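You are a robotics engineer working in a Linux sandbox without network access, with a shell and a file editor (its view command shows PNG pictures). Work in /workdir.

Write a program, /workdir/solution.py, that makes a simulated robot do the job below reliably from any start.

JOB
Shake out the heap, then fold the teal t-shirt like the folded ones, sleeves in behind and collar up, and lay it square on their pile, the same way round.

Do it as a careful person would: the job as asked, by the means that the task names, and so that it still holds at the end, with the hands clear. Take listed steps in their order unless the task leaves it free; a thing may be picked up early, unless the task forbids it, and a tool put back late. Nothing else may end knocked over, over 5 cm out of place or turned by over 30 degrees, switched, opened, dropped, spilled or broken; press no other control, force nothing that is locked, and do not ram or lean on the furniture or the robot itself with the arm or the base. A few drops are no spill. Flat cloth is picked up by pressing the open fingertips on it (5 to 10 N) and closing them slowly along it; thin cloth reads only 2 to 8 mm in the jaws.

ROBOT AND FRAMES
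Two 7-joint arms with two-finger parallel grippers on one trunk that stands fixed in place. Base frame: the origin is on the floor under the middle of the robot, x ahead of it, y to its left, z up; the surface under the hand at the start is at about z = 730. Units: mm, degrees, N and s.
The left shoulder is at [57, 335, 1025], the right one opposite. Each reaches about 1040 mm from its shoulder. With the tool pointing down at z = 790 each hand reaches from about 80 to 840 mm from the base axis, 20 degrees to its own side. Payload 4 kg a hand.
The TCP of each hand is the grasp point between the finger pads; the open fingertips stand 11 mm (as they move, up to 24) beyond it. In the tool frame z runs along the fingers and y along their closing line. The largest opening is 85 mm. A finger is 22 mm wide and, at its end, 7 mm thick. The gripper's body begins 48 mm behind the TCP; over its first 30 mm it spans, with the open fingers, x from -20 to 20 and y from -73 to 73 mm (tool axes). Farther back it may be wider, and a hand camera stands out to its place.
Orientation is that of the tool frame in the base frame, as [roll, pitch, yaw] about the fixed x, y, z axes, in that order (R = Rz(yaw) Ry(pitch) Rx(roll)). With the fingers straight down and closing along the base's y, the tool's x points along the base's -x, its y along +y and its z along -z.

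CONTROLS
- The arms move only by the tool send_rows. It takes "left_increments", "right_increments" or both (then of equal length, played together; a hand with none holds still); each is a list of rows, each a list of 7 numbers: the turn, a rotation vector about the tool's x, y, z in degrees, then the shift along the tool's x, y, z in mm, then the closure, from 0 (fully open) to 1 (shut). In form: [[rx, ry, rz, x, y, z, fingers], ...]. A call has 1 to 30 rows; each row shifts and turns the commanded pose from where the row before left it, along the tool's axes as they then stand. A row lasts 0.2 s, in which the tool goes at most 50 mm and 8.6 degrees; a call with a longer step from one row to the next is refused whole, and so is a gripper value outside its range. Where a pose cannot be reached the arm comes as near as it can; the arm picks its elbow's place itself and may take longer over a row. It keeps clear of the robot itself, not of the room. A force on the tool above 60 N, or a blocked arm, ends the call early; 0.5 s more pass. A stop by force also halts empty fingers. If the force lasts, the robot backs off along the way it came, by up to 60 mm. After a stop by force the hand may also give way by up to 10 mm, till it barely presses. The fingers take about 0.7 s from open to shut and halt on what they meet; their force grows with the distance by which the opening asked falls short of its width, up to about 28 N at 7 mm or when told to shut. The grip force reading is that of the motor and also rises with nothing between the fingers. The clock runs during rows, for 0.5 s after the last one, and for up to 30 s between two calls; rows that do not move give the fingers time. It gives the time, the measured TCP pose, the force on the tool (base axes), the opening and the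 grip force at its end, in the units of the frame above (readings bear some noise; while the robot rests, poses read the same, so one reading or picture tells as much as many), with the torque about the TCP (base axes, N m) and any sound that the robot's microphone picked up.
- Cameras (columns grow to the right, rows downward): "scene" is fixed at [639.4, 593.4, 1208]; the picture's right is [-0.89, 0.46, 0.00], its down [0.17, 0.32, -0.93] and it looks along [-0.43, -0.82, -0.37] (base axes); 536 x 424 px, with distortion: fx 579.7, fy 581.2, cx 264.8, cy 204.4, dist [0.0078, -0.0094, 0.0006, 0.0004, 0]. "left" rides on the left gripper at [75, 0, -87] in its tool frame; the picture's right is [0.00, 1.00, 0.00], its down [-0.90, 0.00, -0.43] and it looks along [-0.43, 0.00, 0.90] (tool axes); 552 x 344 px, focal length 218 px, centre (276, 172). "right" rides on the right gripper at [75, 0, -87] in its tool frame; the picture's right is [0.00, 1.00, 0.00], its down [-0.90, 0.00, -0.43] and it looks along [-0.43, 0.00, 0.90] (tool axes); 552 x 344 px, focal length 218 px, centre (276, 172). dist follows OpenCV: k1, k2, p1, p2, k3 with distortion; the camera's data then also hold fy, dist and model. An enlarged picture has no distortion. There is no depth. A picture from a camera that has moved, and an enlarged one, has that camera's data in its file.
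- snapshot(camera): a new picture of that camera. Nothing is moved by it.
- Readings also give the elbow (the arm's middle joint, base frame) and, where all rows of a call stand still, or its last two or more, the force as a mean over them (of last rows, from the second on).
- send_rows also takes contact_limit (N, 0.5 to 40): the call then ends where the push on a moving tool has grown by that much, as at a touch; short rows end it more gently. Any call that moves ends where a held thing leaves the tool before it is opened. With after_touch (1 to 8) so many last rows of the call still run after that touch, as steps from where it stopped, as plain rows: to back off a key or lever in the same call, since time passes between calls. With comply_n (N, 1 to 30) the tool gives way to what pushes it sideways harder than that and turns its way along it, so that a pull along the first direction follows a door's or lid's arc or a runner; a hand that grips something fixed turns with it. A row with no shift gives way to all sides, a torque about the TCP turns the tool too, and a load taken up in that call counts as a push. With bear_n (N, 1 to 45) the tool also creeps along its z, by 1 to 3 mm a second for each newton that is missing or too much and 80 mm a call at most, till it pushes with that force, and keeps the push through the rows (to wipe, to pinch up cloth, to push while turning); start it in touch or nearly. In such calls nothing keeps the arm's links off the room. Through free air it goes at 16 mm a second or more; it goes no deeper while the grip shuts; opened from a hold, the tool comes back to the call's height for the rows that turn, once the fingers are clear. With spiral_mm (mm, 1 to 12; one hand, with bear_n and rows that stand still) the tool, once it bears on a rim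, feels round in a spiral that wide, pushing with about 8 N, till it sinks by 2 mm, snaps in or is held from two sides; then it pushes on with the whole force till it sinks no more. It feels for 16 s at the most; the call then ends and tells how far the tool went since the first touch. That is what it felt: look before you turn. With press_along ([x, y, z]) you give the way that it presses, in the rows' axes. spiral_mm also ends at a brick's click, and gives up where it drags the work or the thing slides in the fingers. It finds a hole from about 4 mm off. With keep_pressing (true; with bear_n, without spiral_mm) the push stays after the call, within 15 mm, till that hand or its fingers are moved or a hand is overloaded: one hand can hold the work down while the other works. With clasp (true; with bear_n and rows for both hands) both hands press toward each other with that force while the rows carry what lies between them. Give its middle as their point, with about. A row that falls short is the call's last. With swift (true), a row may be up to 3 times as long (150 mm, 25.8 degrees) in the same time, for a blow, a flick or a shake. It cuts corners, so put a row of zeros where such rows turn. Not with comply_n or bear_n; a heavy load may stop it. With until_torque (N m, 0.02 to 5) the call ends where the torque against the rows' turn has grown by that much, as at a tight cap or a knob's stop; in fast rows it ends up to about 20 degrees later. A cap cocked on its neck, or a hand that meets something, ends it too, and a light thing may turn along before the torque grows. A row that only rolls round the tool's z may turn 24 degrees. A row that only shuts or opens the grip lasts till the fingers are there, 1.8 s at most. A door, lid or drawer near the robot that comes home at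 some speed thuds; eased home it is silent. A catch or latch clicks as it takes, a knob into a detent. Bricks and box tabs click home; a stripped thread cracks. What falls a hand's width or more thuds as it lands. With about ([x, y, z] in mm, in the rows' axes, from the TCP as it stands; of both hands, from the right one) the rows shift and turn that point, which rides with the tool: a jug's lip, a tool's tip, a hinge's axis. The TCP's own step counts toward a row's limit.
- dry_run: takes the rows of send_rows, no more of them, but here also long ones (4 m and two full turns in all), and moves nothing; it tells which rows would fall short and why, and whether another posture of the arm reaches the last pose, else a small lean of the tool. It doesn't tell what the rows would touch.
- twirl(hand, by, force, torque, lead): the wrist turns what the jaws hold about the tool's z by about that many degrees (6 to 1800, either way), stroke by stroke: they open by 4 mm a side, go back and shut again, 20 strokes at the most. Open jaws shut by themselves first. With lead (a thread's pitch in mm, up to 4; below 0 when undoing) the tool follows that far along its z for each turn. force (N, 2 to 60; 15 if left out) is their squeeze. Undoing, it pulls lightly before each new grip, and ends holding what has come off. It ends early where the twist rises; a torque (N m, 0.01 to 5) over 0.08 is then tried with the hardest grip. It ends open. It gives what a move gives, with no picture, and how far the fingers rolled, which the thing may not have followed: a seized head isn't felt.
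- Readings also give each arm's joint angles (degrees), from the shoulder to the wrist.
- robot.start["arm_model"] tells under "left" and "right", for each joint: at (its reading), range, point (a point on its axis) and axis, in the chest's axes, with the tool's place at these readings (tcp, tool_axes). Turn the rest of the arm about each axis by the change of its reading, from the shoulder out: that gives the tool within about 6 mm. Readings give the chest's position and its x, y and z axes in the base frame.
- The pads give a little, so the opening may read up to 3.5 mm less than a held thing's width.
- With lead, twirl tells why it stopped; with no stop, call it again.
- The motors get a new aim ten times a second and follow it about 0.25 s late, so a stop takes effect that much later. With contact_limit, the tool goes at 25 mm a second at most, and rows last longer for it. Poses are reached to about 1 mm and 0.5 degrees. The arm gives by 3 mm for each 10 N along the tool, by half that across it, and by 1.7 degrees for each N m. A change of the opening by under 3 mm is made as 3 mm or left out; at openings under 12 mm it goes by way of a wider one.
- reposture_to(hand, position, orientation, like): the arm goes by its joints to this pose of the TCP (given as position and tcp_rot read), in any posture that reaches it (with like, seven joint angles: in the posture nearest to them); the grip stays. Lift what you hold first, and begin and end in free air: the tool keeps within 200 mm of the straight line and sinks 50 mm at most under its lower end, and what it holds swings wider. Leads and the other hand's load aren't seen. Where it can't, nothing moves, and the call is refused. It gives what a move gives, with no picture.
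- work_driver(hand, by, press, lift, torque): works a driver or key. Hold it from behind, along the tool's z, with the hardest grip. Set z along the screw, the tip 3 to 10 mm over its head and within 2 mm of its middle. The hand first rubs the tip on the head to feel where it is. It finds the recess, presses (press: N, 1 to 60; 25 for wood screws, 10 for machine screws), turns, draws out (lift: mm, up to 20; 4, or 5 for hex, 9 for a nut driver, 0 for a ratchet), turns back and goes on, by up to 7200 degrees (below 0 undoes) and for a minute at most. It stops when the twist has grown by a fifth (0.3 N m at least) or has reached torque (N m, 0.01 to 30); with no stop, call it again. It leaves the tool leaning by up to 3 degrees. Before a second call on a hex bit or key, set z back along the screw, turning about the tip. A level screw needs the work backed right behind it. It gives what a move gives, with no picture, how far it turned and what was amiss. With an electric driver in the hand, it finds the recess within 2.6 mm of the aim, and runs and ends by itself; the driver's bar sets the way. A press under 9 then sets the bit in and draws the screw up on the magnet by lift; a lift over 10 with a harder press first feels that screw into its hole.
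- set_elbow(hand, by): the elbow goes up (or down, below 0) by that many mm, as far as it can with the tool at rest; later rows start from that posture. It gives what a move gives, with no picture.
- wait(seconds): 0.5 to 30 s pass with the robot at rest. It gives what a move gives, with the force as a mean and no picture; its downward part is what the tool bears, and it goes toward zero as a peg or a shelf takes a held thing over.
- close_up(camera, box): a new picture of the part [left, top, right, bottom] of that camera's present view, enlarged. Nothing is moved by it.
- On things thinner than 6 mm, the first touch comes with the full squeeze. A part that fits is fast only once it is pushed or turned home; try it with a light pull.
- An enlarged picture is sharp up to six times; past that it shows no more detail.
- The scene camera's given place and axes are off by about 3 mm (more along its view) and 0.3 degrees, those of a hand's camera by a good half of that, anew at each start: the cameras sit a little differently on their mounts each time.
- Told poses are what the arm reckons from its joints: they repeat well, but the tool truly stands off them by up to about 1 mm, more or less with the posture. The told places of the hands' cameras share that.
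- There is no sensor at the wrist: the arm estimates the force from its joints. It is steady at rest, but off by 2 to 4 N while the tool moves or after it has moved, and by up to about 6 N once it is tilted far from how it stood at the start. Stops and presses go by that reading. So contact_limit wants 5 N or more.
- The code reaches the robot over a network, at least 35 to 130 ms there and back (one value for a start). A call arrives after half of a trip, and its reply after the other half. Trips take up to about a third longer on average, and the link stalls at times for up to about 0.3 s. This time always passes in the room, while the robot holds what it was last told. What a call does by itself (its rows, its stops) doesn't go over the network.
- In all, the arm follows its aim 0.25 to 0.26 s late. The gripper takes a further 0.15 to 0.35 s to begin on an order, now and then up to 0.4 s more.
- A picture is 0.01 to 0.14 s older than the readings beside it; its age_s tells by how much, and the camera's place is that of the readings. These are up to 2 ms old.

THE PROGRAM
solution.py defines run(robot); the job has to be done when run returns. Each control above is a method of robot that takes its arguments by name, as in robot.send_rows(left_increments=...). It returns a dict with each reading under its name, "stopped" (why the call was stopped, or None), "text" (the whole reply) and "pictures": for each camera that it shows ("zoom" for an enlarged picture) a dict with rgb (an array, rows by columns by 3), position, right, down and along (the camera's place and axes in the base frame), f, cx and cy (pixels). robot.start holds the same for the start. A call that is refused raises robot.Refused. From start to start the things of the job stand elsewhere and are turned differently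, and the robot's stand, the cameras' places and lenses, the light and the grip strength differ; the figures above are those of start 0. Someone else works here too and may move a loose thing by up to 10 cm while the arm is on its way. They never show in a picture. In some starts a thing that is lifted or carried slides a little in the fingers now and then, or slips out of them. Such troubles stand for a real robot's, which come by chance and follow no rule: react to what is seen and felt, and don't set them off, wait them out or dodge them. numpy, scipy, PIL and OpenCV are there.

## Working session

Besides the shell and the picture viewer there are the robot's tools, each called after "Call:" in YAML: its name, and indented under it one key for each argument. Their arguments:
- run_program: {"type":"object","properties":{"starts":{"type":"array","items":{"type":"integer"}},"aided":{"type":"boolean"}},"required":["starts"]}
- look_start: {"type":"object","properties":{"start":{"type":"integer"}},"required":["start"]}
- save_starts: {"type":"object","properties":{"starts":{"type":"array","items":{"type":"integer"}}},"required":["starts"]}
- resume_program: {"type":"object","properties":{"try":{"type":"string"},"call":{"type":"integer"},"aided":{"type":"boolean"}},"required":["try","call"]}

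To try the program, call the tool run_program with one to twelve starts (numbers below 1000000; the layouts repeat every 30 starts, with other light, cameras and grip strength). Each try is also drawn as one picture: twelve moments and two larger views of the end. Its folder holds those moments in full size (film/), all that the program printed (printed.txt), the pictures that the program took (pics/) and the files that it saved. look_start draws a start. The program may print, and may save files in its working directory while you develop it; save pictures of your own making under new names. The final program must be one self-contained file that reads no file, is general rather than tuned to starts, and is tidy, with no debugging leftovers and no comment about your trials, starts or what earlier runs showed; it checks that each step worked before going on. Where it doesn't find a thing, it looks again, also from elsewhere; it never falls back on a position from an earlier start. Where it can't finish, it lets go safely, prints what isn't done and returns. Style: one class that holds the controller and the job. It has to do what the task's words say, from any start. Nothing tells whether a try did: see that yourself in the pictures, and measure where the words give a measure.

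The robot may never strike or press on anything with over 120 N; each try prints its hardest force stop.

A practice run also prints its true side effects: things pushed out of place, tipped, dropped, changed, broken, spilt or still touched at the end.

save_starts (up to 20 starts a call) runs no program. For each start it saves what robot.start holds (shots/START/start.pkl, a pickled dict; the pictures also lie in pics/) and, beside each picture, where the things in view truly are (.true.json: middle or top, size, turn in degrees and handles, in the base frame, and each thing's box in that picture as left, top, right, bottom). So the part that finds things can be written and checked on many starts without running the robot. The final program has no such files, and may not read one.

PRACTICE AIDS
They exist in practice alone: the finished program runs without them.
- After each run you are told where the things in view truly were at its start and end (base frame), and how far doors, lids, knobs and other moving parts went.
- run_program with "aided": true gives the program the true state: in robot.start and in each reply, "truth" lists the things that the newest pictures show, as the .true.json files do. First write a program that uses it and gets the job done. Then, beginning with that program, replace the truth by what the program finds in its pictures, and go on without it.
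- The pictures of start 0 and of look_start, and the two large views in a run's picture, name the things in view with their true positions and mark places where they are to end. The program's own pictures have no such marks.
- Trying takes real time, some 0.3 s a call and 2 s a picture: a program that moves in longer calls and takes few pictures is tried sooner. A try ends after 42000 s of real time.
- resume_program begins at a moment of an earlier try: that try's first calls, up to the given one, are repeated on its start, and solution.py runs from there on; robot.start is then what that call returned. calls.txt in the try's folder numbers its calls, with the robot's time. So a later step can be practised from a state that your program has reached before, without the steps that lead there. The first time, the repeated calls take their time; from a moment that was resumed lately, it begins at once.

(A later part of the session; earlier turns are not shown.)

View /workdir/tmp/a.png

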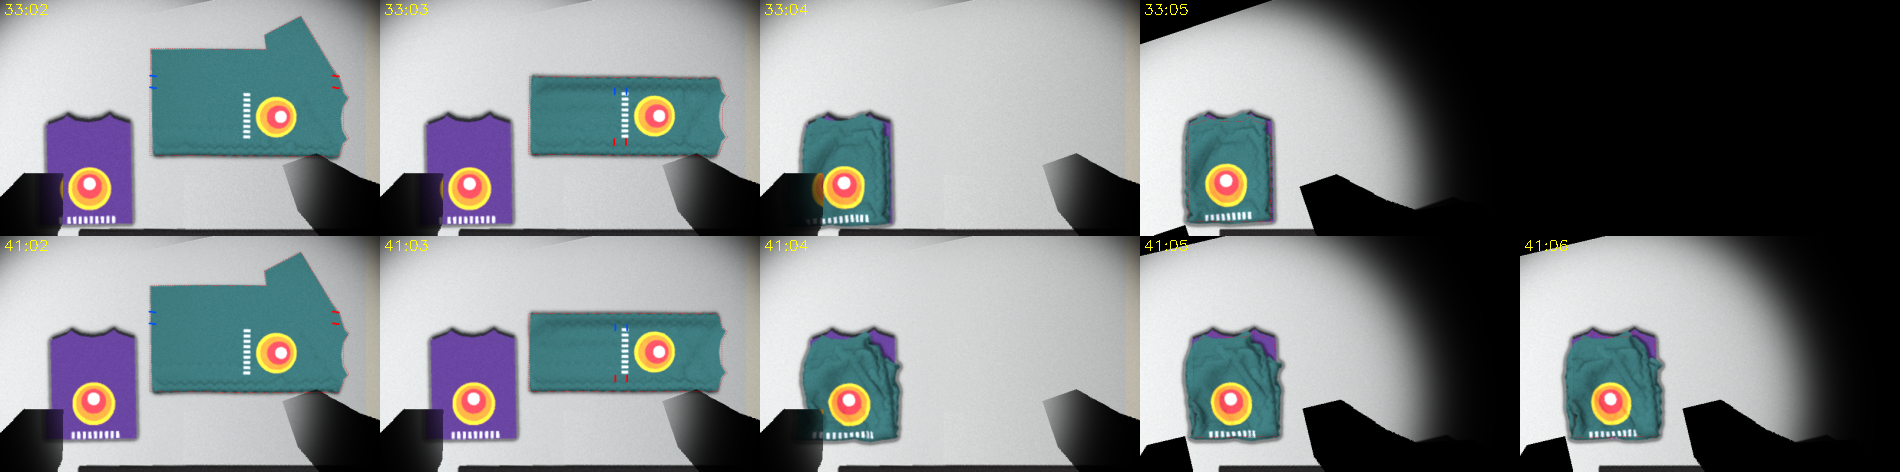

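```bash
cd /workdir; ls; cat src/main.py; 
```

```text
base.py
core.py
e1.py
e2.py
e3.py
kin.py
mk.sh
mock0.py
pics
runs
shots
sim
solution.py
src
start0
tile.py
tmp
vis.py
"""Shakes out a heaped t-shirt, folds it and lays it on the pile of folded ones.

Lengths are in mm and angles in degrees. A place on the table is the complex number x + iy.
A place on a shirt is counted from its middle line at the armpits: real toward the collar,
imaginary to the side. A placement (origin, axis) turns the second into the first.
A hand's pose is [x, y, z, yaw, tilt x, tilt y, opening]: the place of its fingertips, the way
its camera stands out, the way its fingers lean from straight down, and the gap between them.
"""
import cv2
import numpy as np
from scipy import ndimage, stats
from scipy.interpolate import PchipInterpolator, interp1d
from scipy.spatial.distance import cdist
from scipy.spatial.transform import Rotation

LEFT, RIGHT = HANDS = ("left", "right")
SIDE = {LEFT: 1, RIGHT: -1}
SHOULDER = {LEFT: np.array([57.0, 335.0, 1025.0]), RIGHT: np.array([57.0, -335.0, 1025.0])}
UPPER_ARM, FOREARM, HAND, TIP = 421.0, 314.0, 334.0, 24.0
JAW = 40.0
FINGERS_IN_VIEW = np.array([(0, 325), (50, 264), (108, 254), (135, 234), (174, 193), (213, 193),
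                            (213, 242), (190, 298), (276, 298), (276, 344), (0, 344)])
LOOKOUTS = {LEFT: (420 + 330j, 0), RIGHT: (420 - 75j, -19)}

TABLE, PILE_TOP = 730.0, 766.0
NEAREST, RIGHTMOST, REACH = 215.0, -418.0, 922.0
CELL = 2.0
GRID = (110 + CELL * np.arange(445))[:, None] + 1j * (-540 + CELL * np.arange(665))

HEM, CUFF, COLLAR = -394 + 230j, 116 + 345j, 282 + 70j
HALF_OUTLINE = np.array([HEM, 230j, -7 + 279j, CUFF, 222 + 174j, 250 + 136j, 268 + 84j, COLLAR, 264 + 40j])
PRINT = 35.0
SLEEVE_TOP = 205 + 200j
HALF_WIDTH, LENGTH = 139.0, 356.0
CREASE = COLLAR.real - LENGTH


def toward(angle):
    return np.exp(1j * np.radians(angle))


def heading(way):
    return np.angle(way, deg=True)


def unit(way):
    return way / (np.abs(way) + 1e-9)


def dot(a, b):
    return (a * np.conj(b)).real


def flat(point):
    return complex(point[0], point[1])


def wrap(angle, period=360.0):
    return (angle + period / 2) % period - period / 2


def on_side(place, side):
    return complex(place.real, side * place.imag)


def line_of(right, left):
    return 90 + wrap(heading(left - right) - 90)


def evenly(corners, step):
    """Points at even steps round a polygon."""
    corners = np.r_[corners, corners[0]]
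    walked = np.r_[0, np.cumsum(np.abs(np.diff(corners)) + 1e-6)]
    return np.interp(np.arange(step / 2, walked[-1], step), walked, corners)


def outline(low=-np.inf, high=np.inf, end=-np.inf):
    """Points and outward normals round the shirt, folded in at two sides and at the hem's end."""
    corners = np.r_[HALF_OUTLINE, HALF_OUTLINE[::-1].conj()]
    points = evenly(np.maximum(corners.real, end) + 1j * np.clip(corners.imag, low, high), 6)
    return points, 1j * unit(np.roll(points, -1) - np.roll(points, 1))


def cell(places):
    index = (np.asarray(places) - GRID[0, 0]) / CELL
    return np.array([index.real, index.imag])


def sample(field, places):
    return ndimage.map_coordinates(field, cell(np.atleast_1d(places)), order=1, mode="nearest")


def signed_distance(mask):
    """Distance to the edge of a region, below zero inside it."""
    steps = ndimage.distance_transform_edt(~mask) - ndimage.distance_transform_edt(mask)
    return ndimage.gaussian_filter(CELL * (steps - 0.5 * np.sign(steps)), 1)


def slope(field, places):
    return unit(sum(way * (sample(field, places + 4 * way) - sample(field, places - 4 * way)) for way in (1, 1j)))


def largest(mask):
    labels, count = ndimage.label(mask)
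    return labels == 1 + np.argmax(np.bincount(labels.ravel())[1:]) if count else mask


def enclosed(places):
    corners = np.round(cell(places)[::-1].T).astype(np.int32)
    return cv2.fillPoly(np.zeros(GRID.shape, np.uint8), [corners], 1) > 0


def pixels_of(picture, places, z):
    """Where points at these places and heights show in a picture."""
    rays = np.dstack(np.broadcast_arrays(places.real, places.imag, z)) - picture["position"]
    depth = np.maximum(rays @ picture["along"], 1)
    return np.float32(np.dstack([picture[centre] - 0.5 + picture["f"] * (rays @ picture[axis]) / depth
                                 for centre, axis in (("cx", "right"), ("cy", "down"))]))


class ShirtFolder:
    H0, W, UIN, LIFT, SPEED, WALK, TAUT, BACK, HELD = 100, 128, 45, 80, 300, 180, 12, 300, 22
    X1, Y1, A1, Z1, X2, Y2, A2, Z2, Y3, A3, Z3, ROLL, HB, PULL, SKEW = 390, -120, -35, 80, 310, 15, -5, 80, 17, 0, 70, 450, 70, 6, 0
    HEMSPAN, INSET, EASE, REST, LATE, EARLY, SHORT, PRESS, LONGEST = 412, 5, 10, 1, 10, -4, 12, 8, 670

    def __init__(self, robot):
        self.robot = robot
        self.state = robot.start
        self.aim = {hand: self.start_pose(hand) for hand in HANDS}
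        self.queue = []
        self.twist = {}
        self.pictures = []
        self.shirt = self.distance = self.ink = None
        self.pile = self.placement = None
        self.collar_way = 0j
        self.mishaps = self.lays = 0

    # ------------------------------------------------------------------ arms

    def position(self, hand):
        return self.state[hand + "_position"] + self.rotation(hand).apply([0, 0, TIP])

    def rotation(self, hand):
        return Rotation.from_euler("xyz", self.state[hand + "_tcp_rot"], degrees=True)

    @staticmethod
    def outward(hand, place):
        return place - flat(SHOULDER[hand])

    def start_pose(self, hand):
        position = self.position(hand)
        near = heading(self.outward(hand, flat(position))) - SIDE[hand] * self.state[hand + "_joint angles"][6]
        yaw = heading(flat(self.rotation(hand).apply([1, 0, 0])))
        return np.array([*position, near + wrap(yaw - near), 0, 0, 85])

    def lean_range(self, hand, place, z):
        """The least and the greatest outward lean of the fingers with which the arm reaches a point."""
        lean = np.arange(-40.0, 130.0, 0.25)
        out = abs(self.outward(hand, place)) - HAND * np.sin(np.radians(lean))
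        up = z - SHOULDER[hand][2] + HAND * np.cos(np.radians(lean))
        span = np.hypot(out, up)
        bend = np.arccos(np.clip((FOREARM ** 2 + span ** 2 - UPPER_ARM ** 2) / (2 * FOREARM * span), -1, 1))
        wrist = np.degrees(np.arctan2(up, out) - bend) - lean + 90
        excess = np.maximum.reduce([span - 718, 275 - span, 70 - out, 3 * (wrist - 105), 0 * lean])
        best = np.flatnonzero(excess <= excess.min())
        return lean[best[0]], lean[best[-1]]

    def frame(self, hand, pose):
        out, tilt = unit(self.outward(hand, flat(pose))), flat(pose[4:6])
        tilt += out * (np.clip(dot(tilt, out), *self.lean_range(hand, flat(pose), pose[2])) - dot(tilt, out))
        return (Rotation.from_rotvec([tilt.imag, -tilt.real, 0], degrees=True)
                * Rotation.from_euler("xz", [180, pose[3]], degrees=True))

    def joints(self, hand, pose):
        """Where foot, shoulder, elbow, wrist and fingertips are when the elbow is at its highest."""
        shoulder, wrist = SHOULDER[hand], pose[:3] - self.frame(hand, pose).apply([0, 0, HAND])
        span = np.linalg.norm(wrist - shoulder)
        way = (wrist - shoulder) / span
        along = min((UPPER_ARM ** 2 + span ** 2 - FOREARM ** 2) / (2 * span), UPPER_ARM)
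        up = ([0, 0, 1] - way[2] * way) / np.hypot(way[0], way[1])
        elbow = shoulder + along * way + np.sqrt(UPPER_ARM ** 2 - along ** 2) * up
        return np.array([[*shoulder[:2], TABLE], shoulder, elbow, wrist, pose[:3]])

    def go(self, poses):
        """Takes free hands to poses, each as soon as the other arm leaves it room."""
        self.send()
        waiting = [hand for hand, pose in poses.items() if np.abs(pose - self.aim[hand])[:6].max() > 1]
        waiting.sort(key=lambda hand: -self.clearance({**self.aim, hand: poses[hand]}))
        for hand in waiting:
            try:
                self.reposture(hand, poses[hand])
            except self.robot.Refused:
                self.glide({hand: poses[hand]})
                self.send()

    def reposture(self, hand, pose):
        """Takes a free hand to a pose by its joints, with the elbow high and a little inward."""
        frame, (_, shoulder, elbow, wrist, tip) = self.frame(hand, pose), self.joints(hand, pose)
        out = unit(flat(wrist - shoulder))
        upper, fore, tool = (np.degrees(np.arctan2(dot(flat(link), out), link[2])) for link in (elbow - shoulder, wrist - elbow, tip - wrist))
        like = np.array([-SIDE[hand] * heading(out), upper, 8, wrap(fore - upper), 0, wrap(tool - fore), SIDE[hand] * (heading(out) - pose[3])])
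        self.state = self.robot.reposture_to(hand=hand, position=(tip - frame.apply([0, 0, TIP])).tolist(), like=like.tolist(),
                                             orientation=frame.as_euler("xyz", degrees=True).tolist())
        self.aim = {**self.aim, hand: np.r_[pose[:6], self.aim[hand][6]]}

    def clearance(self, poses):
        """The least distance between the middle lines of the two arms."""
        share = np.linspace(0, 1, 8)[:, None, None]
        arms = (self.joints(hand, pose) for hand, pose in poses.items())
        return cdist(*((arm[:-1] + share * np.diff(arm, axis=0)).reshape(-1, 3) for arm in arms)).min()

    def make_room(self, poses, level=False):
        """The poses with the hands leant so that the cameras and the arms are well apart.

        With level a hand leans only about the line along which its fingers close.
        """
        poses = {hand: pose.copy() for hand, pose in poses.items()}
        if len(poses) < 2:
            return poses
        gap = flat(poses[LEFT]) - flat(poses[RIGHT])
        for hand, pose in poses.items():
            if abs(gap) < 250 and SIDE[hand] * dot(toward(pose[3]), unit(gap)) < -0.5:
                pose[4:6] += 21 * np.cos(np.radians([pose[3], pose[3] - 90]))
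        hand = min(poses, key=lambda hand: poses[hand][0])
        way = unit(self.outward(hand, flat(poses[hand])))
        if level:
            way = toward(poses[hand][3]) * np.sign(dot(way, toward(poses[hand][3])))
        for _ in range(9):
            if self.clearance(poses) > min(165, 0.9 * abs(gap)):
                break
            poses[hand][4:6] += 5 * way.real, 5 * way.imag
        return poses

    def within_reach(self, hand, places):
        """Where a hand can pinch without its wrist meeting the side wall or its own foot."""
        out = np.abs(self.outward(hand, places))
        wrist = self.outward(hand, places).imag * np.maximum(280 / out, 1) + SHOULDER[hand][1]
        return (200 < out) & (out < REACH) & (np.real(places) > NEAREST) & (wrist > RIGHTMOST)

    def room_for_both(self, places):
        return self.clearance({hand: self.pose(hand, place, TABLE + 56) for hand, place in places.items()}) > 140

    def pose(self, hand, place=None, z=None, yaw=None, tilt=0j, opening=None):
        """The hand's aimed pose with the given parts changed."""
        place = flat(self.aim[hand]) if place is None else place
        given = [place.real, place.imag, z, yaw, tilt.real, tilt.imag, opening]
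        return np.array([old if new is None else new for old, new in zip(self.aim[hand], given)], float)

    def pair(self, middle, line, span, z):
        """Poses of the two holding hands, the left one lying toward the heading line from the right one."""
        return self.make_room({hand: self.pose(hand, middle + SIDE[hand] * span / 2 * toward(line), z, line + self.twist[hand])
                               for hand in HANDS})

    def held_line(self):
        left, right = flat(self.aim[LEFT]), flat(self.aim[RIGHT])
        return (left + right) / 2, line_of(right, left), abs(left - right)

    def glide(self, *stops, speed=600.0, ease=True):
        """Queues one even move through the stops, each a dict of poses by hand."""
        keys = [self.aim]
        for stop in stops:
            keys.append({**keys[-1], **stop})
        ways = {hand: interp1d(np.linspace(0, 1, len(keys)), [key[hand] for key in keys], axis=0) for hand in HANDS}
        share = np.linspace(0, 1, len(stops) * max(3, 24 // len(stops)) + 1)
        cost = np.full(len(share) - 1, 1e-4)
        for hand, way in ways.items():
            poses = way(share)
            frames = Rotation.concatenate([self.frame(hand, pose) for pose in poses])
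            turns = np.degrees((frames[:-1].inv() * frames[1:]).magnitude())
            shifts = np.linalg.norm(np.diff(poses[:, :3], axis=0), axis=1)
            cost = np.maximum.reduce([cost, turns / (20 if speed > 200 else 7), shifts / (speed * 0.2)])
        total = np.r_[0, np.cumsum(cost)]
        rows = np.ones(max(1, int(np.ceil(total[-1] + ease - 0.05))))
        rows[[0, -1]] = 0.5 if ease else 1.0
        for at in np.interp(np.cumsum(rows) / rows.sum() * total[-1], total, share):
            self.queue.append({hand: way(at) for hand, way in ways.items()})
        self.aim = keys[-1]

    def pause(self, rows):
        self.queue += [{hand: pose.copy() for hand, pose in self.aim.items()}] * rows

    def increments(self, hand, poses):
        frame, rows = self.rotation(hand), []
        position = np.array(self.state[hand + "_position"])
        for pose in poses:
            goal = self.frame(hand, pose)
            turn = (frame.inv() * goal).as_rotvec(degrees=True)
            shift = frame.inv().apply(pose[:3] - goal.apply([0, 0, TIP]) - position)
            turn *= min(1, 25 / max(np.linalg.norm(turn), 1e-9))
            shift *= min(1, 148 / max(np.linalg.norm(shift), 1e-9))
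            rows.append([float(value) for value in (*turn, *shift, np.clip(1 - pose[6] / 85, 0, 1))])
            position, frame = position + frame.apply(shift), frame * Rotation.from_rotvec(turn, degrees=True)
        return rows

    def send(self, hands=HANDS, **options):
        """Plays the queued rows. A stop that was not asked for or a lost hold raises RuntimeError."""
        while self.queue:
            batch, self.queue = self.queue[:30], self.queue[30:]
            rows = {hand + "_increments": self.increments(hand, [row[hand] for row in batch]) for hand in hands}
            steps = np.concatenate(list(rows.values()))
            if np.linalg.norm(steps[:, :3], axis=1).max() > 8.5 or np.linalg.norm(steps[:, 3:6], axis=1).max() > 49.5:
                rows["swift"] = True
            self.state = self.robot.send_rows(**rows, **options)
            if self.state["stopped"]:
                self.queue = []
                self.aim = dict(min(batch, key=lambda row: sum(np.linalg.norm(row[hand][:3] - self.position(hand)) for hand in hands)))
                self.settle()
                if "contact_limit" not in options:
                    raise RuntimeError(self.state["stopped"])
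        self.check_hold()

    def settle(self):
        """Takes the places where the hands are as their aims."""
        self.aim = {hand: np.r_[self.position(hand), self.aim[hand][3:]] for hand in HANDS}
< truncated lines 334-638 >
... span) / 2 * toward(line) + away * (drop + 25)
        self.carry(start - 200 * away, line, span, top - 20)
        span, last = self.pull_taut(longest) if longest else (span, span + self.LATE)
        start = end + span / 2 * toward(line) + away * (drop + 25)
        for back, dip in ((70, 0), (180, 50)):
            self.glide(self.pair(start - back * away, line, span, top - dip), ease=False)
        self.glide(self.pair(start, line, span, top), speed=450, ease=False)
        self.pause(self.REST)
        middle = end + (span + last) / 4 * toward(line)
        stops = [self.pair(middle + back * away, line, width, TABLE + rise) for back, rise, width in ((26, 30, max(span, last)), (0, 9, last))]
        for stop in stops:
            stop[LEFT][2] += self.floor(flat(stops[1][LEFT]), 35) - TABLE
        self.glide(*stops, speed=400)
        self.release(-sweep * away)

    def pull_taut(self, longest):
        """Moves the hands apart till the cloth between them pulls back. Gives spans at which it is taut and at ease."""
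        self.send()
        (middle, line, span), z = self.held_line(), self.aim[RIGHT][2]
        self.settle()
        self.glide(self.pair(middle, line, longest, z), speed=50, ease=False)
        self.send(contact_limit=6)
        self.note(f"taut from {span:.0f} at {self.held_line()[2]:.0f}")
        taut = self.held_line()[2]
        return max(taut - self.EASE, span), max(taut - 35, span)

    def carry(self, middle, line, span, z):
        """Queues lifting the pair of hands and swinging them round to a pose."""
        start, (middle0, line0, span0) = dict(self.aim), self.held_line()
        stops = []
        for share in np.linspace(0, 1, 9)[1:]:
            across = share ** 1.5
            stop = self.pair(middle0 + across * (middle - middle0), line0 + across * (line - line0), span0 + share * (span - span0), z)
            for hand, pose in stop.items():
                pose[2] += (1 - share) * (start[hand][2] - z)
                pose[3] += (1 - share) * (start[hand][3] - line0 - self.twist[hand])
            stops.append(stop)
        self.glide(*stops, speed=500)

    def take(self, grips, later, span):
        """Pinches the shirt at two grips. Gives the span nearest to the wanted one that suits them."""
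        self.pinch(grips, line_of(grips[RIGHT][0], grips[LEFT][0]), [(middle, line, span) for middle, line in later])
        self.lays += 1
        return np.clip(span, *(self.held_line()[2] + np.array([-40, 70]))) + self.EARLY

    def lay_by(self, grips, end, line, drop, span, longest=None, sweep=0.0):
        """Takes the shirt at two grips and lays it down anew."""
        middle = end + span / 2 * toward(line)
        span = self.take(grips, [(middle + along * np.sign(600 - end.real), line) for along in (0, drop)], span)
        self.hang_and_lay(end, line, drop, span, longest, sweep)

    def clear_of_pile(self, end, line, span):
        """Moves the right hand's last place to the right till the left hand ends beside the pile."""
        ends = end - 10j * np.arange(16)
        return ends[np.argmax(np.r_[self.off_pile(ends + span * toward(line))[:-1] > 50, True])]

    def corner(self, corner):
        """The tip of the cloth that stands for a corner of the fitted outline."""
        cloth = GRID[self.shirt]
        offsets = cloth - self.on_shirt(corner)
        return cloth[np.argmax(dot(offsets, self.placement[1] * unit(corner + 80)) - 0.3 * np.abs(offsets))]

    def turns_face_up(self, right, left):
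        """Whether the shirt, held at these places and laid down toward the robot, comes to lie face up."""
        return self.face_up() == (dot(self.on_shirt(-60) - right, -1j * (left - right)) > 0)

    def shows_print(self, middle, line, top):
        """Whether the scene camera sees the print on the shirt that hangs below this line."""
        self.send()
        picture = self.robot.snapshot(camera="scene")["pictures"]["scene"]
        along, down = np.meshgrid(np.arange(-200, 200, 4), np.arange(40, 400, 4))
        rgb = cv2.remap(np.float32(picture["rgb"]), pixels_of(picture, middle + along * toward(line), top - down), None, cv2.INTER_LINEAR)
        area = ((rgb[..., 0] > 2 * rgb[..., 2]) & (rgb[..., 0] > 50)).sum() * 4 ** 2
        self.note(f"print area {area}")
        return area > 1200

    def lay_by_shoulders(self, shoulders):
        """Hangs the shirt from its shoulders, sees where its front is and lays it down with that up."""
        grips = self.two_grips(*sorted(shoulders, key=np.imag))
        if not grips:
            return False
        near, middle, far, top = 250 - 110j, 490 - 110j, 870 - 110j, TABLE + 596
        sight = heading(flat(self.robot.start["pictures"]["scene"]["position"]) - middle)
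        line = sight + (38 if sight < 90 else -38)
        span = self.take(grips, [(middle, line), (near, 90), (far, 90)], abs(grips[LEFT][0] - grips[RIGHT][0]) + 12)
        self.carry(middle, line, span, top)
        front_is_far = self.shows_print(middle, line, top) == (line > sight)
        self.hang_and_lay((near if front_is_far else far) - 0.5j * span, 90, 580, span)
        self.collar_way = -1 + 0j if front_is_far else 1 + 0j
        return True

    def lay_by_hem(self):
        """Hangs the shirt from the corners of its hem and lays it down in the direction that brings it face up."""
        right, left = sorted((self.corner(on_side(HEM, side)) for side in (1, -1)), key=np.imag)
        grips = self.two_grips(right, left, 90, inset=self.INSET)
        if not grips or abs(left - right) < 300:
            return False
        if self.turns_face_up(right, left):
            self.lay_by(grips, self.clear_of_pile(232 - 215j, 78, 440), 78, 660, self.HEMSPAN, sweep=20)
            self.collar_way = toward(-12)
        else:
            self.lay_by(grips, 925 - 250j, 97, 650, self.HEMSPAN, sweep=20)
            self.collar_way = toward(187)
        return True

    def shake_out(self):
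        """Takes a step toward an open shirt that lies face up, or makes the first fold. Gives the step to take next."""
        collar, shape = self.find_collar(), outline()
        self.placement = self.fit(self.distance, shape, self.collar_way)
        gaps, beyond = self.misfit(shape)
        body = (np.abs(gaps[shape[0].real < -30]) < 25).mean()
        if body > 0.6 and beyond < 90 and self.lays < 6:
            if collar and self.face_up() and self.fold_first_side(collar[0].mean()):
                return self.fold_second_side
            if self.lay_by_hem():
                return self.shake_out
        if self.lays < 4:
            if collar and self.lay_by_shoulders(collar[1]):
                return self.shake_out
            if (np.abs(gaps) < 12).mean() > 0.25 and beyond < 200 and self.lay_by_hem():
                return self.shake_out
        return self.lay_heap_out()

    # ------------------------------------------------------------------ folding

    def fold_grips(self, width):
        """Grips at both ends of a fold line, the right hand's at the shoulder."""
        ends = [self.on_shirt(along + 1j * width) for along in (275, HEM.real - 30)]
        return self.two_grips(*ends, inset=self.INSET, track=self.placement[1])

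    def fold_first_side(self, neck):
        """Hangs the face-up shirt from a fold line and lays it down with that side under it, if it lies smooth enough."""
        along = np.arange(HEM.real + 50, HEM.real + 170, 15)
        widths = [np.median(self.edge_at(side, along)) for side in (1, -1)]
        hem = self.on_shirt(HEM.real + 0.5j * (widths[0] - widths[1]))
        if sum(widths) < 440 - 10 * self.lays or abs(neck - self.on_shirt(COLLAR.real)) > 45:
            return False
        axis = unit(neck - hem)
        self.placement = (neck - COLLAR.real * axis, axis)
        grips = self.fold_grips(-self.W)
        length = abs(grips[LEFT][0] - grips[RIGHT][0]) if grips else 0
        self.note(f"first: widths {np.round(widths)} length {length:.0f}")
        if not 595 - 12 * self.lays < length < 675:
            return False
        self.lay_by(grips, 450 - 400j, 90, self.W + CUFF.imag, length + 15, self.LONGEST, 30)
        self.collar_way = -1j
        return True

    def square_up(self, middle, slant):
        """Puts the placement's middle line at this distance from where it was, and at this slant."""
        self.placement = (self.on_shirt(1j * middle), self.placement[1] * unit(1 + 1j * slant))

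    def fold_second_side(self):
        """Lifts the far fold line till the side beyond it hangs, and lays it back with that side under it."""
        shape = outline(-self.W - 4)
        self.placement = self.fit(self.distance, shape, self.collar_way)
        self.misfit(shape)
        width, slant, stray = self.straight_edge(-1, HEM.real + 30, 215)
        self.square_up(self.W + 4 - width, slant)
        collar, (origin, axis) = self.find_collar(), self.placement
        neck = ((collar[0].mean() - origin) / axis).imag if collar else 0
        self.note(f"second: width {width:.0f} stray {stray:.0f} neck {neck:.0f} {bool(collar)}")
        grips = self.fold_grips(self.W + np.clip(2 * neck, -8, 8))
        if stray > 30 or abs(neck) > 30 or not self.face_up() or not grips:
            return self.lay_heap_out()
        line = line_of(grips[RIGHT][0], grips[LEFT][0])
        self.pinch(grips, line, [(self.on_shirt(-60 - 90j), line, 600)])
        (middle, line, span), inward = self.held_line(), -1j * axis
        self.glide(*(self.pair(middle + shift * inward + gain / 2 * toward(line), line, span + gain, TABLE + rise) for shift, rise, gain in ((30, 25, 0), (225, 230, 15))), speed=350)
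        middle, (taut, last) = middle + 8 * toward(line), self.pull_taut(max(self.LONGEST, span + 30))
        self.glide(*(self.pair(middle + shift * inward, line, width, TABLE + rise) for shift, rise, width in ((35, 30, taut), (self.SHORT, 8, last))), speed=300)
        self.release(-30 * inward)
        return self.lay_on_pile

    def lay_on_pile(self):
        """Lifts the strip at its crease, so that it doubles, and draws it onto the pile with the collar trailing."""
        shape = outline(-self.W - 4, self.W + 4)
        self.placement = self.fit(self.distance, shape, self.collar_way)
        self.misfit(shape)
        widths, slants, strays = zip(*(self.straight_edge(side, HEM.real + 30, 215) for side in (1, -1)))
        self.square_up((widths[0] - widths[1]) / 2, np.mean(slants))
        crease = self.cloth(self.placement).real.max() - LENGTH
        self.note(f"strip: widths {np.round(widths)} slants {np.round(slants, 3)} strays {np.round(strays)} crease {crease:.0f}")
        if max(strays) > 35 or abs(sum(widths) - 2 * self.W - 8) > 40 or not self.face_up():
            return self.lay_heap_out()
        axis, (origin, way) = self.placement[1], self.pile
        line, final, span = heading(axis) + 90, heading(way) + 90, sum(widths) - 2 * self.UIN
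        middle, held = self.on_shirt(crease), CREASE + self.HELD
        grips = {hand: (middle + SIDE[hand] * span / 2 * toward(line), line) for hand in HANDS}
        run_in = [(self.X1 + 1j * self.Y1, self.A1, self.Z1), (self.X2 + 1j * self.Y2, self.A2, self.Z2), (130 + 1j * self.Y3, self.A3, self.Z3), (0, 0, 18)]
        keys = [(middle + along * axis, line, TABLE + rise) for along, rise in ((self.BACK, self.H0), (self.BACK - self.ROLL + 1j * self.SKEW, self.LIFT))]
        keys += [(origin + way * (held + place), final + turn, PILE_TOP + rise) for place, turn, rise in run_in]
        keys = np.array([(place.real, place.imag, z, turned) for place, turned, z in keys])
        walked = np.r_[0, np.cumsum(np.linalg.norm(np.diff(keys[:, :3], axis=0), axis=1))]
        path = PchipInterpolator(walked, keys)(np.linspace(0, walked[-1], 25))
        self.pinch(grips, line, [(flat(key), key[3], span) for key in path[::6]], self.PRESS)
        self.glide(*(self.pair(middle + along * axis, line, span + self.PULL, TABLE + rise)
                     for along, rise in ((self.BACK / 14, 25), (self.BACK / 2, self.HB), (self.BACK, self.H0))), speed=300)
        self.glide(*(self.pair(flat(key), key[3], span + self.PULL, key[2]) for key in path), speed=self.SPEED)
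        self.release(-30 * way)
        return self.check_pile

    def measure_packet(self):
        middle = self.pile[0] + self.pile[1] * (CREASE + LENGTH / 2)
        self.look([LEFT], middle - 80 * unit(self.outward(LEFT, middle)) - LOOKOUTS[LEFT][0])
        self.find_shirt(PILE_TOP + 12)
        self.placement = self.pile
        along = np.linspace(CREASE + 20, 225, 8)
        cloth = self.cloth(self.pile)
        self.note(f"pile: x {cloth.real.min() - CREASE:.0f} {cloth.real.max() - COLLAR.real:.0f} R {np.round(self.edge_at(-1, along))} L {np.round(self.edge_at(1, along))}")
        self.misfit(outline(-HALF_WIDTH, HALF_WIDTH, CREASE))

    def pat(self, side, places):
        """Nudges what hangs over one side of the pile back onto it with the open fingers, at these places along it."""
        yaw = heading(self.pile[1]) + 90
        yaw += self.choose_turns([{LEFT: (self.on_shirt(places[0] + 1j * side * HALF_WIDTH), yaw)}])[LEFT]
        stroke = [(70, 70), (60, -28), (22, -24), (14, 1), (2, 2), (30, 8), (70, 70)]
        stops = [{LEFT: self.pose(LEFT, self.on_shirt(along + 1j * side * (HALF_WIDTH + out)), PILE_TOP + rise - 13, yaw, opening=85)}
                 for along in places for out, rise in stroke]
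        self.go({LEFT: stops[0][LEFT] + [0, 0, 60, 0, 0, 0, 0]})
        for stop in stops:
            self.glide(stop, speed=250, ease=False)

    def check_pile(self):
        self.measure_packet()
        along = np.arange(CREASE + 100, 235, 6)
        for side in (1, -1):
            over = along[self.edge_at(side, along) > HALF_WIDTH + 9]
            if len(over) > 2:
                self.pat(side, np.clip(over.mean(), along[0] + 60, along[-1] - 45) + np.array([-23, 23]))
        if self.queue:
            self.measure_packet()
        return None

    def note(self, text):
        pass

    # ------------------------------------------------------------------ the job

    def work(self):
        step, trouble = self.lay_heap_out, "it ran out of tries"
        for _ in range(MOST_STEPS):
            try:
                self.look()
                self.find_pile()
                step, self.mishaps = step(), 0
            except (RuntimeError, self.robot.Refused) as error:
                trouble, self.mishaps = str(error), self.mishaps + 1
                self.put_down()
                if self.mishaps > 2:
                    step, self.mishaps = self.lay_heap_out, 1
            if step is None:
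                return
        self.send()
        print(f"The shirt is not folded on the pile: {trouble}.")

    def lay_heap_out(self):
        self.lay_by_diagonal()
        return self.shake_out


MOST_STEPS = 22


def run(robot):
    ShirtFolder(robot).work()
```

```bash
cd /workdir; cat src/dev.py; cat src/var.py; cd sim; python3 es.py /workdir/tmp/es1.jsonl show; nproc; ps aux | grep python | head
```

```text
class Dev(Var):
    folder = "."

    def __init__(self, robot):
        import time
        self.t0, self.count, self.truth = time.time(), 0, None
        self.file = open(self.folder + "/log.txt", "a")
        super().__init__(robot)
        for name in ("lay_by_diagonal", "hang_and_trail", "hang_and_lay", "shake_out", "fold_first_side", "lay_by_shoulders", "lay_by_hem",
                     "fold_second_side", "lay_on_pile", "check_pile", "put_down", "pinch", "pat"):
            if hasattr(self, name):
                setattr(self, name, self.traced(name, getattr(self, name)))

    def log(self, *a):
        import time
        print(f"[{time.time() - self.t0:5.0f} c{self.state['clock']:6.1f}]", *a, file=self.file, flush=True)

    note = log

    def find_collar(self):
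        found = super().find_collar()
        self.log("   collar", found and np.round(found))
        self.marks = np.ravel(found) if found else ()
        return found

    def report(self, *a):
        r, v = self.state, lambda x: ",".join(f"{k:.0f}" for k in x)
        self.log(*a, *[f"| {h[0]} {v(r[h + '_position'])} e{v(self.position(h) - self.aim[h][:3])} F{v(r[h + '_wrist_force'])} w{r[h + '_grip_width']} g{r[h + '_finger_force']:.0f} q{v(r[h + '_joint angles'])} el{v(r[h + '_elbow'] - self.joints(h, self.aim[h])[2])}" for h in HANDS])
        for line in r["text"].split("\n"):
            if line.strip() and not line.startswith(("left_", "right_", "chest", "clock")) and "allow" not in line:
                self.log("     !!", line)

    def reposture(self, *a, **k):
        super().reposture(*a, **k)
        self.report("went", a[0])

    def traced(self, name, method):
        def call(*a, **k):
            import re
            self.log(">>", name, re.sub(r"np\.\w+|\.\d+", "", str(a)) if a else "")
            try:
                return method(*a, **k)
            except Exception as error:
                self.log("XX", name, repr(error))
                raise
        return call

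    def send(self, *a, **k):
        rows = len(self.queue)
        try:
            super().send(*a, **k)
        finally:
            if rows: self.report(f"sent {rows}", *k)

    def look(self, *a, **k):
        super().look(*a, **k)
        self.count += 1
        self.marks = ()
        self.dump()

    def find_pile(self):
        old = self.pile
        super().find_pile()
        if old is None or abs(old[0] - self.pile[0]) > 3:
            self.log("   pile middle", np.round(self.pile[0] + self.pile[1] * (CREASE + LENGTH / 2)), round(heading(self.pile[1]), 1))

    def misfit(self, shape):
        gaps, beyond = super().misfit(shape)
        self.log(f"   misfit {np.round(self.placement[0])} {heading(self.placement[1]):.0f} within12 {(np.abs(gaps) < 12).mean():.2f} within25 {(np.abs(gaps) < 25).mean():.2f} max {gaps.max():.0f} beyond {beyond:.0f} up {self.face_up()}")
        self.dump(self.on_shirt(shape[0]))
        return gaps, beyond

    def pinch(self, grips, *a):
        for hand, (place, yaw) in grips.items():
            for pad in (0.5j * JAW, -0.5j * JAW):
                ends = [tuple(int(v) for v in cell(place + (pad + e) * toward(yaw))[::-1]) for e in (11, -11)]
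                cv2.line(self.image, *ends, (0, 0, 255) if hand == RIGHT else (255, 80, 0), 2)
        self.write()
        super().pinch(grips, *a)

    def dump(self, points=(), z=TABLE + 3):
        total, weight = 0, 1e-6
        clear = cv2.fillPoly(np.ones((344, 552), np.float32), [FINGERS_IN_VIEW, FINGERS_IN_VIEW * [-1, 1] + [552, 0]], 0)
        for p in self.pictures:
            rays = np.dstack([GRID.real, GRID.imag, np.full(GRID.shape, z)]) - p["position"]
            depth = np.maximum(rays @ p["along"], 1)
            px = np.float32(np.dstack([p[c] - 0.5 + p["f"] * (rays @ p[a]) / depth for c, a in (("cx", "right"), ("cy", "down"))]))
            w = (cv2.remap(clear, px, None, cv2.INTER_LINEAR) > 0.99) * (600 / np.linalg.norm(rays, axis=2)) ** 30
            rgb = cv2.remap(np.float32(p["rgb"]), px, None, cv2.INTER_CUBIC)
            total, weight = total + w[..., None] * rgb * 225 / np.percentile(rgb, 80, axis=(0, 1)), weight + w[..., None]
        self.image = np.ascontiguousarray(np.clip(total / weight, 0, 255).astype(np.uint8)[:, :, ::-1])
        for row, column in cell(np.asarray(points, complex)).T:
            if 0 <= row < GRID.shape[0] - 1 and 0 <= column < GRID.shape[1] - 1:
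                self.image[int(row + 0.5), int(column + 0.5)] = (0, 0, 255)
        for mark in getattr(self, "marks", ()):
            cv2.circle(self.image, tuple(int(v) for v in cell(mark)[::-1]), 3, (0, 255, 255), 1)
        self.write()

    def write(self):
        cv2.imwrite(f"{self.folder}/dbg_{self.count:02d}.png", self.image[::-1, ::-1])


class Real(Dev):
    """Adds pictures during the folds, the true state and a limit of real time."""

    def __init__(self, robot):
        super().__init__(robot)
        self.folding = False
        seed = int(abs(robot.start["right_position"][0] * 10 + robot.start["left_position"][1] * 70))
        for k, (name, values) in enumerate(CHOICES.items()):
            setattr(self, name, values[np.random.RandomState(seed + k).randint(len(values))])
        self.log("choices", {name: getattr(self, name) for name in CHOICES})

    def traced(self, name, method):
        inner = super().traced(name, method)

        def call(*a, **k):
            if name in ("fold_first_side", "fold_second_side", "lay_on_pile"):
                self.folding = True
            if name in ("shake_out", "lay_by_diagonal", "put_down", "lay_by_hem", "lay_by_shoulders"):
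                self.folding = False
            return inner(*a, **k)
        return call

    def snap(self, *cameras):
        for camera in cameras:
            reply = self.robot.snapshot(camera=camera)
        self.log("   snap", cameras)

    def squeeze(self, hands, *a):
        super().squeeze(hands, *a)
        if self.folding:
            self.snap(*hands)

    def glide(self, *stops, **k):
        if len(stops) == 25:
            self.send()
            self.snap(*HANDS, "scene")
        super().glide(*stops, **k)

    def release(self, *a, **k):
        if self.folding and self.twist:
            self.send()
            self.snap(*self.twist, "scene")
        super().release(*a, **k)

    def look(self, hands=HANDS, shift=0j):
        import time
        snapshot = self.robot.snapshot
        super().look(hands, shift)
        if len(hands) == 2:
            for thing in (self.robot.snapshot(camera="scene").get("truth") or []):
                if "teal" in thing["name"] or self.count == 1:
                    self.log("   truth", {k: v for k, v in thing.items() if k not in ("name", "box")})
            if time.time() - self.t0 > LIMIT + 1500 * self.folding:
                raise TimeoutError


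def run(robot):
    import traceback
    job = Real(robot)
    try:
        job.work()
    except Exception:
        job.log(traceback.format_exc())
    job.log("end")


LIMIT = 8500
CHOICES = dict(W=(128, 134), UIN=(30, 50), LIFT=(150, 220), HEMSPAN=(404, 420))


class Var(ShirtFolder):
    pass
190 [np.float64(36.7), np.float64(29.5)]
dict(UIN=41,BACK=245,HB=80,H0=108,ROLL=438,LIFT=118,SKEW=21,X1=402,Y1=-142,A1=-46,Z1=103,X2=290,Y2=-18,A2=-10,Z2=67,Y3=8,A3=-6,Z3=79,PULL=10,SPEED=419)
{'UIN': 4.0, 'BACK': 41.0, 'HB': 20.0, 'H0': 28.0, 'ROLL': 74.0, 'LIFT': 24.0, 'SKEW': 25.0, 'X1': 24.0, 'Y1': 22.0, 'A1': 11.0, 'Z1': 24.0, 'X2': 40.0, 'Y2': 29.0, 'A2': 12.0, 'Z2': 24.0, 'Y3': 8.0, 'A3': 5.0, 'Z3': 9.0, 'PULL': 3.0, 'SPEED': 59.0}
n {3: np.float64(27.5), 5: np.float64(31.1), 10: np.float64(29.5), 11: np.float64(35.4), 18: np.float64(35.0), 25: np.float64(31.2)}
lay {None: np.float64(27.6), 1: np.float64(42.2), 2: np.float64(27.0)}
bend {9: np.float64(30.9), 13: np.float64(32.0)}
2
agent     7350  0.0  0.0   4320  2636 ?        S    03:47   0:00 grep python
```

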